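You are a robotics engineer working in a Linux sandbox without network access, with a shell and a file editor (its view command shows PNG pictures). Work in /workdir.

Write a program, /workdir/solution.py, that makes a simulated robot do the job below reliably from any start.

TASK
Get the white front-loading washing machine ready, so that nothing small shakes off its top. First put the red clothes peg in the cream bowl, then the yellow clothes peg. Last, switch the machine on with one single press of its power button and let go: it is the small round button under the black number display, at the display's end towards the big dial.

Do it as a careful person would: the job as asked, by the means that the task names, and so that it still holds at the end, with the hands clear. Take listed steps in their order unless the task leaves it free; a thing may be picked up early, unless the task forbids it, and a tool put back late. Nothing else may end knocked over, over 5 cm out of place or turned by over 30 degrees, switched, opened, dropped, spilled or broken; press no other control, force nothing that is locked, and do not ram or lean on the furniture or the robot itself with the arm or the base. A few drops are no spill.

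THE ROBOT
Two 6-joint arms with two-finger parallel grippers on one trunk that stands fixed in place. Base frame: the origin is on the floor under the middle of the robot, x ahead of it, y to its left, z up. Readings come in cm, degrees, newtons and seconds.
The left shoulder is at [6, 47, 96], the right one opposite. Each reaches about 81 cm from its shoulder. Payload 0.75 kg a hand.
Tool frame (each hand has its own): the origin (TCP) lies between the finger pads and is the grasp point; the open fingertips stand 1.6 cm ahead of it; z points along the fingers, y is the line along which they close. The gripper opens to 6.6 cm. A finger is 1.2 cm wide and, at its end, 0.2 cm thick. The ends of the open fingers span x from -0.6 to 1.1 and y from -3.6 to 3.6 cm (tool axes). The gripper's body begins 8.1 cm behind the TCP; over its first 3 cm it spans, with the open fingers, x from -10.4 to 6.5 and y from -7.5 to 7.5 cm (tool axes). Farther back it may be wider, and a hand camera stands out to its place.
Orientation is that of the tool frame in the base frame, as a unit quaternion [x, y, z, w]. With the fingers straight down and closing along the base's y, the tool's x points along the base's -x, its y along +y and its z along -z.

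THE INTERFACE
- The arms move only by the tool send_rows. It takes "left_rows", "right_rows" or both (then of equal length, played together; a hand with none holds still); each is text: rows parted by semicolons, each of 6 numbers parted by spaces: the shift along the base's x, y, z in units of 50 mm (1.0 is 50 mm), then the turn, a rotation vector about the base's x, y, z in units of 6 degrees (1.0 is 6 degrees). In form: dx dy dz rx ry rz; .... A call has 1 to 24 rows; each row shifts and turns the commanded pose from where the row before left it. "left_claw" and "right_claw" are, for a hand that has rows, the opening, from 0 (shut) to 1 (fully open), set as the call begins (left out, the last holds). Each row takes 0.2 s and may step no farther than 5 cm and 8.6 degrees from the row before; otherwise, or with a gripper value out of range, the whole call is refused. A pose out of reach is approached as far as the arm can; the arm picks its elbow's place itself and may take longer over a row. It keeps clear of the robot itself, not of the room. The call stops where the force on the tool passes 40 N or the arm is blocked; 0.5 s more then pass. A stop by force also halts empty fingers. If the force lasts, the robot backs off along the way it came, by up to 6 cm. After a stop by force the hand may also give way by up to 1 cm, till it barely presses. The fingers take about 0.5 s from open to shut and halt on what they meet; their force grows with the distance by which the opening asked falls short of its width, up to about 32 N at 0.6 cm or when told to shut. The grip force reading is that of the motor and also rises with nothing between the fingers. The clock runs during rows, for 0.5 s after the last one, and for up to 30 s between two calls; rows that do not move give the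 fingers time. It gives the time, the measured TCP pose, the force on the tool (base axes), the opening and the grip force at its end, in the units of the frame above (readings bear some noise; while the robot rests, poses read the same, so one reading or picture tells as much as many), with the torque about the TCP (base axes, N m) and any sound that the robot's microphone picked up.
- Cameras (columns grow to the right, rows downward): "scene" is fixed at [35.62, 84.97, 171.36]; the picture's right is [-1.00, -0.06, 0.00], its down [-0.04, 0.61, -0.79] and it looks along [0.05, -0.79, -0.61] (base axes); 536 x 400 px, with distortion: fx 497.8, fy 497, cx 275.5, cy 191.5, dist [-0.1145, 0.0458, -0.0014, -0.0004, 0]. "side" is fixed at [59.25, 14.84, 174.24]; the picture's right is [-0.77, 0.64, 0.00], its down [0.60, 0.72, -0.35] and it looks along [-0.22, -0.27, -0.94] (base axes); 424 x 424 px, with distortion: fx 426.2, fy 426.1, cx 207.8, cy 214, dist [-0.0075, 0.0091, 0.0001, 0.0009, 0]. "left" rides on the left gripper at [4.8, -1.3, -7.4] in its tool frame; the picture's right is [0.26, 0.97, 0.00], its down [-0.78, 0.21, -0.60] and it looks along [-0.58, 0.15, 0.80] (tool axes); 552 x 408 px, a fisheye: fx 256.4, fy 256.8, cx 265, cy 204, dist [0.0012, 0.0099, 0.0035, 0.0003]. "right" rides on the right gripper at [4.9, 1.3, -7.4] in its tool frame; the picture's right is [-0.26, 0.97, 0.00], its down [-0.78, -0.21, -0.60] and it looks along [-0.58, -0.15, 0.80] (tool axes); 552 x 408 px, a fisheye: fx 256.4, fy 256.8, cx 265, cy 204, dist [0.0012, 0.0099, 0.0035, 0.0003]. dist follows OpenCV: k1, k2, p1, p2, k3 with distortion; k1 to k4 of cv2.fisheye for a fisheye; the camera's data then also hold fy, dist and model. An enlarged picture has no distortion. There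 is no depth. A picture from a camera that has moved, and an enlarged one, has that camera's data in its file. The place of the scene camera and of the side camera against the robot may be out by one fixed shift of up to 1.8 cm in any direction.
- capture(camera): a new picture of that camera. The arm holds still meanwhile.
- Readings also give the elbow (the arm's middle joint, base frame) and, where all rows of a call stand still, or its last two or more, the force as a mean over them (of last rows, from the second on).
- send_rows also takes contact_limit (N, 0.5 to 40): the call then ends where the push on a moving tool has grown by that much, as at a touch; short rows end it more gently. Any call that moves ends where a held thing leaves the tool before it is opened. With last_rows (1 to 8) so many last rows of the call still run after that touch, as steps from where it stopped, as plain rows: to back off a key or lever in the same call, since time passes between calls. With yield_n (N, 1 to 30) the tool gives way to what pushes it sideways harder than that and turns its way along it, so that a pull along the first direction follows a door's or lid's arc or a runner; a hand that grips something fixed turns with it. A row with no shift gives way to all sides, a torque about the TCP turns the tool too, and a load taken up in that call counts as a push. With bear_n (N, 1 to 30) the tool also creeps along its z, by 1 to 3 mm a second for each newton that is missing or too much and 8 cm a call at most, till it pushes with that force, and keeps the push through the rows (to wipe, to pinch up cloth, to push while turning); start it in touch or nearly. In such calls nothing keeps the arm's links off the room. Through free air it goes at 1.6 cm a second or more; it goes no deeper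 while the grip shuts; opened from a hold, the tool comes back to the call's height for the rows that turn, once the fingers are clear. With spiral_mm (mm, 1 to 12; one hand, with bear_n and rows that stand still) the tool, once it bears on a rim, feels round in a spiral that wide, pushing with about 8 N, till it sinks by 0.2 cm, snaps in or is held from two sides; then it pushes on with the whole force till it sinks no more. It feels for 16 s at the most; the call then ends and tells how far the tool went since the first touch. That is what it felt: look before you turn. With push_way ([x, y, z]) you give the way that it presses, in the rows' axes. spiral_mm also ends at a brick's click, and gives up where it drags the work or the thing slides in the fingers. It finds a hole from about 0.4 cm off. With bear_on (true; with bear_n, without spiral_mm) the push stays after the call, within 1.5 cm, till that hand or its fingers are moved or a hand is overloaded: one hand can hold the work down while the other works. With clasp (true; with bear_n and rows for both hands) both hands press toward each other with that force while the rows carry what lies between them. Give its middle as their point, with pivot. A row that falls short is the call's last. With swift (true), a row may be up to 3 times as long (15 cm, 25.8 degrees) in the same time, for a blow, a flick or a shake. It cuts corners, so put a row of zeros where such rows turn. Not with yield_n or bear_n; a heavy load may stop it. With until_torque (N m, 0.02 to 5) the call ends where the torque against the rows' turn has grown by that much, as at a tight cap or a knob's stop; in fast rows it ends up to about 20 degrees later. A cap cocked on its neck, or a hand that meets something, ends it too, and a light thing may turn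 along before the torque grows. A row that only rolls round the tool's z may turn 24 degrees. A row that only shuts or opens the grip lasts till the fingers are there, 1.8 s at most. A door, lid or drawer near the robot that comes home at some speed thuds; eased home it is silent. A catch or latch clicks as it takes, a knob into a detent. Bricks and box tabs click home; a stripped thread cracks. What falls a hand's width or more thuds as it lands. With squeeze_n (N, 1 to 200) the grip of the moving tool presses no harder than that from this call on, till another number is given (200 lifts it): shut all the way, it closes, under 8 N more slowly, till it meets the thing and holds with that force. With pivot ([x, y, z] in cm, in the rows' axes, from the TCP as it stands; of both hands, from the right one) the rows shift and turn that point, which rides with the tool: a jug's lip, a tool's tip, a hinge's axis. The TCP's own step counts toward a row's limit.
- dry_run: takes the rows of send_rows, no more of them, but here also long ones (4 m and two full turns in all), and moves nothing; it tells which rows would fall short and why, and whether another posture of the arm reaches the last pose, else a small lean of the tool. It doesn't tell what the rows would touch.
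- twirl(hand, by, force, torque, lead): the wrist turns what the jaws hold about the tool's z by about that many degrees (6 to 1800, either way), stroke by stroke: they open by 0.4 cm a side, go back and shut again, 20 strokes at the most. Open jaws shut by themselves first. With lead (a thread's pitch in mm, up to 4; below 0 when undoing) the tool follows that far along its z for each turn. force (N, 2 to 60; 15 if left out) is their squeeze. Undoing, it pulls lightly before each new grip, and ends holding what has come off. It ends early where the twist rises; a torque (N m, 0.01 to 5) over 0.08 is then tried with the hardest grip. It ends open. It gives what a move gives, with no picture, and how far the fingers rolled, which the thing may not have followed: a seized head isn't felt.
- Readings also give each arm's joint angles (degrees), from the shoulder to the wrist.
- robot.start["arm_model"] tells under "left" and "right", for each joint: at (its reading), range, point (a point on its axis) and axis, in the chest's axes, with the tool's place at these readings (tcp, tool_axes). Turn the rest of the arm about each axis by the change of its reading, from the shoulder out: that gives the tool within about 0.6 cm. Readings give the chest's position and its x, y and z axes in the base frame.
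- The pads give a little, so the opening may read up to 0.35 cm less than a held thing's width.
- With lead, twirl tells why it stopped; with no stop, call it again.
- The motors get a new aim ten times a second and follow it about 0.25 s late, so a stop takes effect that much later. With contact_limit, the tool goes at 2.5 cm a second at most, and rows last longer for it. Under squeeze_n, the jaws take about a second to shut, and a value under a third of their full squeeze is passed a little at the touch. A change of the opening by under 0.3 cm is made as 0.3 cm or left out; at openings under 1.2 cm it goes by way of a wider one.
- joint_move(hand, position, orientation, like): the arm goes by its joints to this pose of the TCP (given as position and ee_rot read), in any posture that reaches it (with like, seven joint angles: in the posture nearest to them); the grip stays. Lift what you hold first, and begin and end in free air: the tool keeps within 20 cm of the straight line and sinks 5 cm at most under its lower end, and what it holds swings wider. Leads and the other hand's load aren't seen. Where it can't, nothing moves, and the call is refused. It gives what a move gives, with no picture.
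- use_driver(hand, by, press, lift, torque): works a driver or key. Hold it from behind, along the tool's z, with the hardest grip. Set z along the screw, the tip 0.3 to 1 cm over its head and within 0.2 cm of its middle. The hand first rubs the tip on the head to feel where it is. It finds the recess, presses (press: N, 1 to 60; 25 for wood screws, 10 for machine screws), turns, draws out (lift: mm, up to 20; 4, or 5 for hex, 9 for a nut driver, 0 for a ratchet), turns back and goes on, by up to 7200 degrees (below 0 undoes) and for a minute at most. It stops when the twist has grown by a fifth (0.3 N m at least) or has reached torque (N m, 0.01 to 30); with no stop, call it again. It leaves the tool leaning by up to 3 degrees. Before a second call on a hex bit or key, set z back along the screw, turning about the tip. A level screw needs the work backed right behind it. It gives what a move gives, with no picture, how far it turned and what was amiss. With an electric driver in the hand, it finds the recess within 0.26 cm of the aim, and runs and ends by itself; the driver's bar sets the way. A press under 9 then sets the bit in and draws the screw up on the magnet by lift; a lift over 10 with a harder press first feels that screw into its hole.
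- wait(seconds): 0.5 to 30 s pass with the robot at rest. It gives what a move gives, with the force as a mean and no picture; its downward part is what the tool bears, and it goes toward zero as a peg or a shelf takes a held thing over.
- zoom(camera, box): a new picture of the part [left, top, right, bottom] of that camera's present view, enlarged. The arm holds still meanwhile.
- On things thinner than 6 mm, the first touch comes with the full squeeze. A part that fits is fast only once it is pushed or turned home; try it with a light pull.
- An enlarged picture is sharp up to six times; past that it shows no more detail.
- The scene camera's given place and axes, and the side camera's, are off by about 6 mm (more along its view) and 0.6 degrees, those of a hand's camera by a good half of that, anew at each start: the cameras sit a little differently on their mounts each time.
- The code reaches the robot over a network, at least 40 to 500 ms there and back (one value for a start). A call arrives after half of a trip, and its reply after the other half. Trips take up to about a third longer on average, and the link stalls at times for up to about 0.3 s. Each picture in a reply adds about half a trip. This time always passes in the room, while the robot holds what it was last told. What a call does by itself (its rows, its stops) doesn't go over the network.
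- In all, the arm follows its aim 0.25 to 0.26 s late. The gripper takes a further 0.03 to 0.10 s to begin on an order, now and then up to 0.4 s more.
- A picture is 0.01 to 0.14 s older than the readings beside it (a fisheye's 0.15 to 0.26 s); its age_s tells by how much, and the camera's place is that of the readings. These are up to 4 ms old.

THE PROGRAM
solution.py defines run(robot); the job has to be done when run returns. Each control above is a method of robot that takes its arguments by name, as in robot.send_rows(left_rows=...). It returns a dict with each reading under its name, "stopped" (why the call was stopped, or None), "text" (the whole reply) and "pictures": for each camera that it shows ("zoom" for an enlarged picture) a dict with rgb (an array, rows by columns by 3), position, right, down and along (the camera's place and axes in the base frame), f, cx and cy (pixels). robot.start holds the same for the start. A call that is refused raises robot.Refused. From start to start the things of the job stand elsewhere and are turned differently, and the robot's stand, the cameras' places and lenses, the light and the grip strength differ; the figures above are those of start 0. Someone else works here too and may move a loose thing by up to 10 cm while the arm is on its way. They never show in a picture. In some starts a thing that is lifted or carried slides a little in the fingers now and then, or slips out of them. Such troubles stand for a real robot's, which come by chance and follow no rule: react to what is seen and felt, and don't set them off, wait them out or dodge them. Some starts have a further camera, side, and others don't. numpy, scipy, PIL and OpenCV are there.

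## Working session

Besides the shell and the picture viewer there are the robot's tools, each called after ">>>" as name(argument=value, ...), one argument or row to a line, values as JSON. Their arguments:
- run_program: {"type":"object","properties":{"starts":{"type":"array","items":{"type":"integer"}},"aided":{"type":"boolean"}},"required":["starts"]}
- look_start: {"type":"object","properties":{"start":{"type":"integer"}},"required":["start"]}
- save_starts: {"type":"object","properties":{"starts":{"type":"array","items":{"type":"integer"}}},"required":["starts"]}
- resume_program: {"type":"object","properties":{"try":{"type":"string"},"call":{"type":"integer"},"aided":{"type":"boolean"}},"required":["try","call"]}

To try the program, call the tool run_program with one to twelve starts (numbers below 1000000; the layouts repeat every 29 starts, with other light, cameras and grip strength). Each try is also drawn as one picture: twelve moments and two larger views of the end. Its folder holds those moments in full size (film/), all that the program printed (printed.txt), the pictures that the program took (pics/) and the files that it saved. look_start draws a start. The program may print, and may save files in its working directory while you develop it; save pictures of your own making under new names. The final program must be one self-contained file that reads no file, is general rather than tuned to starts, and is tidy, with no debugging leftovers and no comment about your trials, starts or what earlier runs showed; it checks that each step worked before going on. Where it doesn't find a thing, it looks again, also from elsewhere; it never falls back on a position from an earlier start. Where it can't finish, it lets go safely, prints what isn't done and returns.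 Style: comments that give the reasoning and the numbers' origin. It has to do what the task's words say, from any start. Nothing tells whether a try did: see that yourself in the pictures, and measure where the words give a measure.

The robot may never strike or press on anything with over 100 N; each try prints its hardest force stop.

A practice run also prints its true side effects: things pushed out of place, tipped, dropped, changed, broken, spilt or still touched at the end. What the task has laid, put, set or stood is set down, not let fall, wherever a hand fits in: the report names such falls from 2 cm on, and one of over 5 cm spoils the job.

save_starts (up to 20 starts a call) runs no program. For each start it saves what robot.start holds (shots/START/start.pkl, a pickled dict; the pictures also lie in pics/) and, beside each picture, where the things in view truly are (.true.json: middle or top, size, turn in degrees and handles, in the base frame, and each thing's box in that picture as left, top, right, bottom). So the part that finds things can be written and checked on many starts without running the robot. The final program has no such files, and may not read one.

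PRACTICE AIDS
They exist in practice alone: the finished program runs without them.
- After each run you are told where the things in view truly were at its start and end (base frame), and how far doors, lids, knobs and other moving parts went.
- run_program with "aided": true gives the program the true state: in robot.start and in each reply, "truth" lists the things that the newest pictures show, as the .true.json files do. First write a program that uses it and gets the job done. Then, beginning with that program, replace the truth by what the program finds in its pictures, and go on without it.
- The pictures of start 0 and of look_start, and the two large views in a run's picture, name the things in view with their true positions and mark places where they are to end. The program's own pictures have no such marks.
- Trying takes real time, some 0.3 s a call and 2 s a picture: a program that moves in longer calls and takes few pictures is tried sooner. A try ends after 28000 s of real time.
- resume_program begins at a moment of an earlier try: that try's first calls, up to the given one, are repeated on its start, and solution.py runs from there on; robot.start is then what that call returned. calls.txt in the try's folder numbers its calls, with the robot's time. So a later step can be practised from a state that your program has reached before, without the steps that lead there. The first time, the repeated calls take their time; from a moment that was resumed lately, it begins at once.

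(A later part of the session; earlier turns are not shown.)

```bash
cd /workdir && sed -n 1010,1477p solution.py
```

```text
    """The middles of a peg's mouth and tail."""
    return corners.reshape(2, 4, 3).mean(axis=1)


def peg_in_hand(pose, grasp, peg):
    """The peg's corners in the tool frame. The shut fingers have turned it square to them."""
    way = unit(np.cross(pose.axes[:, 1], UP))
    way *= np.sign(way @ peg.axes[:, 0])
    height = pose.place(lowest_tip(pose.axes, grasp.gap))[2] + 0.5
    middle = flat(pose.place(PINCH)) - grasp.along * way + height * UP
    return pose.local(Pose(middle, turn([0, 0, heading_of(way)])).place(PEG))


class Releases:
    """The poses in reach that have the fingers as deep in the bowl as they go. The farther the
    bowl, the more the hand has to tilt, and the sooner the fingers' undersides near the rim."""

    def __init__(self, top):
        self.top, arm, found = top, top.arm, []
        for tilt, veer, beyond in product(range(20, 77, 2), (0, -17, 17), np.arange(-4, 3.3, 0.4)):
            heading = azimuth_of(top.bowl) + veer
            pose = tip_at(top.bowl + beyond * level(heading) + 10 * UP, tool_axes(heading, tilt))
            points = pose.place(hand_points(RELEASE_GAP))
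            pose = pose.shifted(-top.depth_in_bowl(points) * UP)
            # The wrist loses some of its bend when the arm draws back from there.
            if (arm.stretch(pose) < FULL_REACH and arm.wrist_bend(pose) > LEAST_BEND + 3
                    and top.carton_room(points) > 0.5 and top.cupboard_room(top.above(pose)) > 1.5):
                found.append((*pose, 0.01 * abs(veer) + 0.2 * max(arm.stretch(pose) - EASY_REACH, 0)))
        if not found:
            raise Trouble("the bowl is out of reach")
        self.positions, self.axes, self.dislikes = map(np.array, zip(*found))

    def best(self, held):
        """The pose that has a held peg lowest and well inside, and how far its middle then falls."""
        points = self.positions[:, None] + held @ self.axes.transpose(0, 2, 1)
        lifts = np.maximum(-self.top.depth_in_bowl(points), 0)
        falls = points[..., 2].mean(axis=1) + lifts - (PEG_LEVEL + BOWL_INSIDE[0, 1])
        widest = np.linalg.norm(flat(points - self.top.bowl), axis=-1).max(axis=1)
        falls += 10 * (widest > BOWL_RADIUS)  # an end out there could fall beside the bowl
        best = np.argmin(falls + self.dislikes + 0.15 * widest + 3 * np.maximum(widest - 6.2, 0))
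        return Pose(self.positions[best] + lifts[best] * UP, self.axes[best]), falls[best]


def grasp_options(top, colour):
    """Grasps with what speaks against each, the plainest first. Best is square across the
    spring, since squeezing the tail opens the peg. But for a far bowl, a peg taken by its end
    with the hand upright hangs lower when the hand tilts. A far peg that lies crosswise
    has to be taken askew: the fingers straighten it as they shut, but slip off if near an end."""
    peg, releases, options = top.pegs[colour], Releases(top), []
    # From under the bowl's overhang, the way out slants away from the bowl.
    slant = np.clip((11 - apart(peg.position, top.bowl)) / 5, 0, 0.7)
    way_out = UP + slant * unit(flat(peg.position - top.bowl))
    for (along, dislike), about, tilt in product(
            ((0.5, 0), (1.5, 4), (2.4, 10), (-1.0, 40), (-2.4, 80)), (0, 180), range(0, 51, 5)):
        square = Grasp(along, about, tilt, 0, 3.8, way_out)
        fall = releases.best(peg_in_hand(square.pose(peg), square, peg))[1]
        if colour not in top.laid:  # a grasp that is much worse is mended by a second one
            fall = min(fall, MOST_FALL + 0.4)
        dislike += 0.15 * abs(tilt - 30) + 14 * max(fall - 1.4, 0) + 25 * max(fall - 3.2, 0)
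        for skew, lean, tight in product(range(-50, 51, 5), (0, -6, 6, -12, 12), (0, 0.8)):
            veer = wrap(heading_of(peg.axes[:, 0]) + about + skew - azimuth_of(peg.position))
            if abs(veer) < 100 and abs(along) + 0.05 * abs(skew) < 3.05:
                grasp = Grasp(along, about + skew, tilt, lean, 3.8 + 0.03 * abs(skew) - tight, way_out)
                options.append((dislike + abs(skew) + 2.5 * abs(lean) + 10 * tight + 0.1 * abs(veer), grasp))
    return sorted(options, key=lambda option: option[0])


def choose_grasp(top, colour):
    """The best grasp that is in reach and has room, or None."""
    arm, peg = top.arm, top.pegs[colour]
    best, least = None, np.inf
    for cost, grasp in grasp_options(top, colour):
        if cost >= least:
            break
        pose = grasp.pose(peg)
        stretch = arm.stretch(pose.shifted(LOW_HOVER * grasp.way_out))
        cost += 8 * max(stretch - EASY_REACH, 0)
        cost += 30 * sum(np.linalg.norm(turn_between(axes, pose.axes)) < 25 for axes in top.barred)
        if cost >= least or stretch > FULL_REACH + 0.3 or pose.place(HAND_BODY)[:, 2].min() < TOP + 0.8:
            continue
        high, low = arm.within_reach(grasp.hover(peg, HIGH_HOVER)), grasp.hover(peg, LOW_HOVER)
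        if min(map(arm.wrist_bend, (pose, low, high))) < LEAST_BEND:
            continue
        stages = [pose.shifted(height * grasp.way_out) for height in (0, 2, LOW_HOVER)] + [low]
        room = min(top.room_on_top(np.vstack([arm.outline(stage, grasp.gap) for stage in stages]), colour),
                   top.room_on_top(arm.outline(high, FULL_GAP), colour) - 0.3)
        cost += 60 * max(0.9 - room, 0)
        if cost < least and room > 0.1 and top.cupboard_room(high) > 1.5:
            best, least = grasp, cost
    return best


def draw_bowl(top, distance):
    """Pinch the right side of the rim, and slide the bowl so far to the right."""
    arm, heading = top.arm, azimuth_of(top.bowl)
    right = level(heading - 90)
    # 1.5 cm under the rim, the wall is 6.65 cm from the middle and leans out by 15 degrees.
    wall = top.bowl + 6.65 * right + level(heading) + (BOWL_HEIGHT - 1.5) * UP
    poses = [tip_at(wall, tool_axes(heading, tilt, 15)) for tilt in range(30, 56, 5)]
    pose = min(poses, key=lambda pose: max(arm.stretch(pose), EASY_REACH - 0.5))
    if arm.stretch(pose) > FULL_REACH:
        raise Trouble("the bowl's rim is out of reach")
    top.travel(top.above(pose), 3.2)
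    top.check_bowl()
    arm.approach(pose, -3 * UP, 0.5)
    arm.set_gap(0, squeeze_n=8)
    start = arm.pose.position
    try:
        if arm.gap < 0.2:  # half of the wall's thickness
            raise Trouble("the fingers missed the bowl's rim")
        for _ in range(2):  # friction leaves the first go a centimetre short
            arm.advance((distance - (arm.pose.position - start) @ right) * right)
    finally:
        drawn = (arm.pose.position - start) @ right
        top.bowl, top.drawn = top.bowl + drawn * right, top.drawn + drawn
        arm.set_gap(3.2, squeeze_n=200)
    top.sight_bowl()


def make_room(top, colour):
    """A far peg right behind the bowl can't be taken. So slide the bowl aside, where that helps,
    to the right, since the carton and the machine's front edge are on the left.
    Tells the grasp that there then is."""
    for distance in (6, 9, 12) if top.drawn < 3 else ():
        trial = copy(top)
        trial.bowl = top.bowl + distance * level(azimuth_of(top.bowl) - 90)
        clear = all(apart(peg.position, trial.bowl) > BOWL_RADIUS + 3.6 for peg in top.pegs.values())
        if clear and choose_grasp(trial, colour):
            draw_bowl(top, distance)
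            if grasp := choose_grasp(top, colour):
                return grasp
            break
    raise Trouble(f"the {colour} peg can't be reached")


def hover_over(top, colour):
    """Come down over the peg by looks, so that it is followed if someone moves it."""
    arm, close = top.arm, False
    for _ in range(7):
        expected = top.pegs[colour]
        if not close:
            grasp = choose_grasp(top, colour) or make_room(top, colour)
            bowl = top.bowl
            high = arm.within_reach(grasp.hover(expected, HIGH_HOVER))
            try:
                top.travel(high, FULL_GAP)
            except Trouble:
                top.barred.append(high.axes)
                raise
        else:
            arm.approach(grasp.hover(expected, LOW_HOVER), -3 * UP, 0.6, grasp.gap)
        if colour not in top.observe([colour]) and not top.shows_in_place(colour):
            raise Trouble(f"the {colour} peg is no longer where it was")
        peg = top.pegs[colour]
        turned = wrap(heading_of(peg.axes[:, 0]) - heading_of(expected.axes[:, 0]))
        still = apart(peg.position, expected.position) < 1.2 and abs(turned) < 10 and top.bowl is bowl
        if close and still:
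            return grasp
        close = still
    raise Trouble(f"the {colour} peg does not stay in place")


def feel_for_top(arm, tip, way_out):
    """Go down in steps, which in free air are followed to within 0.05 cm, until they fall short.
    Tells whether they did."""
    lost = 0
    while arm.pose.place(tip)[2] > TOP - 1.0:
        lost = max(0, lost + 0.25 + arm.advance(-0.3 * way_out)[2])
        if lost > 0.22:
            arm.advance(lost * UP)
            return True
    return False


def take(top, colour):
    arm = top.arm
    grasp = hover_over(top, colour)
    peg = top.pegs[colour]
    pose = grasp.pose(peg)
    tip = lowest_tip(pose.axes, grasp.gap)
    top.forget(colour)
    try:
        arm.approach(pose.shifted(1.3 * grasp.way_out), -3 * grasp.way_out, 0.2)
        touched = feel_for_top(arm, tip, grasp.way_out)
        arm.set_gap(0)
        if not 0.65 < arm.gap < 2.1:  # a sound grasp near the mouth reads 0.8
            arm.set_gap(grasp.gap)
            raise Trouble(f"the fingers got no good hold of the {colour} peg")
        if touched:
            arm.note_touch(tip)
        arm.held, top.grip = peg_in_hand(arm.pose, grasp, peg), arm.gap
        arm.calibrate()
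        top.spots.append(peg.position)
        top.taken_with = arm.pose.axes
    finally:
        arm.advance(3 * grasp.way_out)
    check_hold(top, colour)


def check_hold(top, colour):
    """The peg is a wedge, so the fingers' gap tells how far it has slid along itself.
    Allows for that, and tells whether it has. The gap reads to 0.05 cm."""
    arm = top.arm
    if arm.gap < EMPTY_GAP:
        arm.held = NOTHING
        raise Trouble(f"the {colour} peg slipped out")
    if abs(arm.gap - top.grip) < 0.1:
        return False
    mouth, tail = ends_of(arm.held)
    arm.held, top.grip = arm.held + (arm.gap - top.grip) / PEG_TAPER * unit(mouth - tail), arm.gap
    return True


def lay_down(top):
    """Lay the held peg on a near, free spot, with its mouth pointing outwards as far as may be.
    There it can be taken by that end with the hand upright. Tells its pose."""
    arm, options = top.arm, []
    mouth, tail = ends_of(arm.held)
    for spot, angle in product(top.spots, range(0, 360, 10)):
        pose = tip_at(spot, turn([0, 0, angle]) @ top.taken_with, (mouth + tail) / 2)
        heading, azimuth = heading_of(pose.axes @ (mouth - tail)), azimuth_of(spot)
        if (abs(wrap(hand_heading(pose) - azimuth)) < 100
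                and arm.stretch(pose) < FULL_REACH and arm.wrist_bend(pose) > LEAST_BEND
                and top.room_on_top(arm.outline(pose, RELEASE_GAP), None) > 0.3
                and top.room_aloft(top.above(pose), RELEASE_GAP) > 0):
            cost = apart(spot, arm.shoulder) + 0.1 * abs(wrap(heading - azimuth))
            options.append((cost, pose, Pose(spot, turn([0, 0, heading]))))
    for _, pose, peg in sorted(options, key=lambda option: option[0]):
        with suppress(Trouble):
            top.travel(top.above(pose))
            break
    else:
        raise Trouble("there is no room to lay the peg down")
    top.check_bowl()
    arm.approach(pose.shifted(1.3 * UP), -3 * UP, 0.5)
    feel_for_top(arm, arm.held[np.argmin(arm.held @ pose.axes[2])], UP)
    let_go(arm)
    return peg


def let_go(arm):
    arm.set_gap(RELEASE_GAP)
    arm.held = NOTHING


def set_in_bowl(top, colour):
    arm = top.arm
    pose, fall = Releases(top).best(arm.held)
    if fall > SPOILING_FALL + 0.7:  # up to there, the true fall may still be low enough
        raise Trouble(f"the bowl is too far to set the {colour} peg down in it")
    top.travel(top.above(pose))
    top.check_bowl()
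    if check_hold(top, colour):
        raise Trouble(f"the {colour} peg has slid in the fingers")
    # This run-up goes round the shoulder, and so does not stretch the arm further.
    span = arm.wrist(pose) - arm.shoulder
    down = unit(np.cross(np.cross(UP, span), span))
    arm.approach(pose.shifted(-2 * down), 3 * down, 0.4)
    arm.advance(((pose.position - arm.pose.position) @ down) * down)
    let_go(arm)


def bring(top, colour):
    """Get the peg into the fingers and before the bowl. Tells how far it would fall into that."""
    if not len(top.arm.held):
        if colour not in top.pegs and not top.search(colour):
            raise Trouble(f"the {colour} peg was not found")
        take(top, colour)
    try:
        top.sight_bowl()
    except Trouble:  # the peg may hide too much of a bowl that has moved, so look with an empty hand
        check_hold(top, colour)
        top.pegs[colour] = lay_down(top)
        top.sight_bowl()
        raise
    check_hold(top, colour)
    return Releases(top).best(top.arm.held)[1]


def put_away(top, colour, attempt):
    """Get the peg into the bowl. Later attempts begin by finding out where it has got to."""
    arm = top.arm
    if attempt:
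        top.forget(colour)
        if arm.gap < EMPTY_GAP:
            arm.held = NOTHING
        if not len(arm.held) and top.shows_in_bowl(colour):
            return
    if bring(top, colour) > MOST_FALL and attempt < 4:
        top.pegs[colour] = lay_down(top)
        top.laid.add(colour)
        bring(top, colour)
    thuds = arm.thuds
    set_in_bowl(top, colour)
    if not top.shows_in_bowl(colour):
        # Deep shade or the near wall can hide it there. So make sure that it has gone nowhere else.
        if top.search(colour) or arm.thuds > thuds:
            raise Trouble(f"the {colour} peg has missed the bowl")
        print(f"The {colour} peg does not show in the bowl, but was let go in it and lies nowhere else.")


# ---------------------------------------------------------------- the power button

PRESSER = np.array([-0.1, 0.0, 1.6])  # the corner of the shut fingertips that leads
# Looks at the machine's front from over the gap between it and the robot's stand.
PANEL_SEARCH = [Pose(np.array(place, float), tool_axes(heading, tilt)) for place, heading, tilt in (
    ((24, 13, 101), -40, 44), ((27, 10, 98), -50, 38), ((22, 5, 100), -30, 48), ((30, 18, 100), -55, 48))]
# The hand's veer and tilt for the press. Where the machine stands so close that the arm would
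# meet the robot's stand, each later pair has about 1.5 cm more room.
ATTITUDES = [(17, 42), (10, 37), (3, 33)]


def facing(panel, place, veer=17, tilt=42):
    """The pose that has the presser at a place of the panel's frame. The fingers' rail runs
    along the panel, and the tilt keeps the camera off the door and the forearm off the stand."""
    inward = panel.axes[:, 0]
    fingers = tool_axes(heading_of(inward) + veer, tilt)[:, 2]
    across = unit(np.cross(inward, fingers))
    axes = np.column_stack([np.cross(across, fingers), across, fingers])
    return tip_at(panel.place(np.array(place, float)), axes, PRESSER)


def go_near(arm, pose):
    """For a look, it will do to get as near to the pose as the arm can."""
    with suppress(Trouble):
        arm.move(pose, gap=FULL_GAP)


def sight_panel(arm):
    """Look, calibrate on the display, and tell the panel's frame, or None."""
    view = arm.look()
    panel = find_display(view)
    if panel is None:
        return None
    arm.note_sighting("display", view, panel.place(DISPLAY), DISPLAY + BUTTON_LEVEL * UP)
    arm.calibrate(view)
    panel = find_display(view) or panel
    return Pose(panel.position, turn([0, 0, heading_of(panel.axes[:, 1]) - 90]))


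def find_panel(arm):
    """Find the display, and come nearer by looks that have to bear the find out."""
    for pose in PANEL_SEARCH:
        go_near(arm, pose)
        panel, confirmed = sight_panel(arm), 0
        if panel is None:
            continue
        for look in (((-12, -3, 20), -8, 38), ((-8, 4, 15), 10, 45), ((-4, -2, 12), 17, 42)):
            go_near(arm, facing(panel, *look))
            again = sight_panel(arm)
            confirmed += again is not None
            panel = again or panel
        if confirmed >= 2:
            return panel
    raise Trouble("the machine's display was not found")


def press(arm, panel, attitude):
    """Aim by the display's near end, then push in small steps until the button clicks."""
    inward = panel.axes[:, 0]
    # The fingertips are flat and slant, so their leading corner goes a little under the middle.
    before = (-2.4, 0, -0.2)
    arm.approach(facing(panel, before, *attitude), 3 * inward, 0.3)
    close = arm.zoom(arm.look(), panel.place(np.array([0, -1, 2.0])), 6)
    shift = align_dark(close, sides_of(panel.place(DISPLAY[[0, 1, 2, 3, 0]]), 30))
    panel = panel.shifted(shift)
    arm.set_gap(0, squeeze_n=10)
    arm.approach(facing(panel, before, *attitude), 3 * inward)
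    lost = 0  # the soft arm pushes with about 35 N for each cm that it falls short
    while not arm.clicks and lost < 0.6 and panel.local(arm.pose.place(PRESSER))[0] < 0.8:
        lost = max(0, lost + 0.18 - arm.advance(0.2 * inward) @ inward)


def shows_digits(arm, panel):
    """Whether the yellow digits in the middle of the display are lit."""
    middle = panel.place(DISPLAY.mean(axis=0) + grid([0, 3.0, 1.0], 0.1))
    for place in ((-6, -2, 15), (-9, -6, 18)):
        go_near(arm, facing(panel, place))
        view = arm.zoom(arm.look(), middle.mean(axis=0), 9)
        share = np.mean(view.sample(colourfulness(view, "yellow"), view.project(middle)) > 0.35)
        if share > 0.06:  # lit digits cover about a third
            return True
    return False


def switch_on(arm):
    """Press until there has been one click, and never again: a second would switch it off."""
    for _ in range(3):
        panel = find_panel(arm)
        # The run-up begins 5.4 cm before the panel, and its corrections need 1.5 cm more.
        roomy = (pair for pair in ATTITUDES if arm.can_reach(facing(panel, (-7, 0, -0.5), *pair)))
        attitude = next(roomy, ATTITUDES[-1])
        try:
            press(arm, panel, attitude)
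        except Trouble as trouble:
            print(f"The press ended early, since {trouble}.")
        with suppress(Trouble):
            arm.move(facing(panel, (-4.5, 0, 0), *attitude), step=1.5)
        lit = shows_digits(arm, panel)
        go_near(arm, PANEL_SEARCH[0])
        if lit:
            return
        if arm.clicks:
            raise Trouble("the power button clicked, but the display stays dark")
    raise Trouble("the power button did not click")


# ---------------------------------------------------------------- the job

def persist(step, tries):
    """Run a step, which is told the number of the attempt, until it ends without trouble."""
    for attempt in range(tries):
        try:
            return step(attempt)
        except Trouble as trouble:
            if attempt == tries - 1:
                raise
            print(f"Trying again, since {trouble}.")


def make_ready(left, right):
    """Take the left arm out of the way, and the right one to the open side of the cupboard."""
    left.move(Pose(np.array([28.0, 30.0, 106.0]), tool_axes(-40, 20)))
    azimuth = azimuth_of(right.pose.position)
    if azimuth < 25:  # only when folded in this far does the arm swing past the cupboard's corner
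        right.move(around_right(35, azimuth, 96, 45), around_right(35, 45, 96, 45))


def withdraw(top, attempt):
    """Lay down what the right hand still holds, slide the bowl back, and leave the machine."""
    arm = top.arm
    if len(arm.held) and arm.gap > EMPTY_GAP:
        if attempt < 2:
            lay_down(top)
        else:  # no spot could be got at, so straight down
            with suppress(Trouble):
                arm.move(arm.pose.shifted((TOP + 0.3 - arm.lowest(arm.pose)) * UP), step=1.0)
            let_go(arm)
    if abs(top.drawn) > 2:
        draw_bowl(top, -top.drawn)
    top.travel(around_right(36, 25, 97, 40), FULL_GAP)


def clear_top(top):
    """Put the pegs into the bowl, and withdraw however that went."""
    persist(lambda _: top.survey(), 2)
    try:
        for colour in COLOURS:
            persist(lambda attempt: put_away(top, colour, attempt), 8)
            top.in_bowl.append(colour)
    finally:
        try:
            persist(lambda attempt: withdraw(top, attempt), 3)
        except Trouble as trouble:
            print(f"The right arm has not finished withdrawing, since {trouble}.")


def run(robot):
    left, right = Arm(robot, "left"), Arm(robot, "right")
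    top = Worktop(right)
    try:
        make_ready(left, right)
        clear_top(top)
        switch_on(left)
        print("Both pegs are in the bowl, and the machine is on.")
    except (Trouble, robot.Refused) as trouble:
        not_done = [f"the {colour} peg is not in the bowl" for colour in COLOURS if colour not in top.in_bowl]
        print(f"Stopped, since {trouble}. Not done: {'; '.join(not_done + ['the machine is not on'])}.")
```

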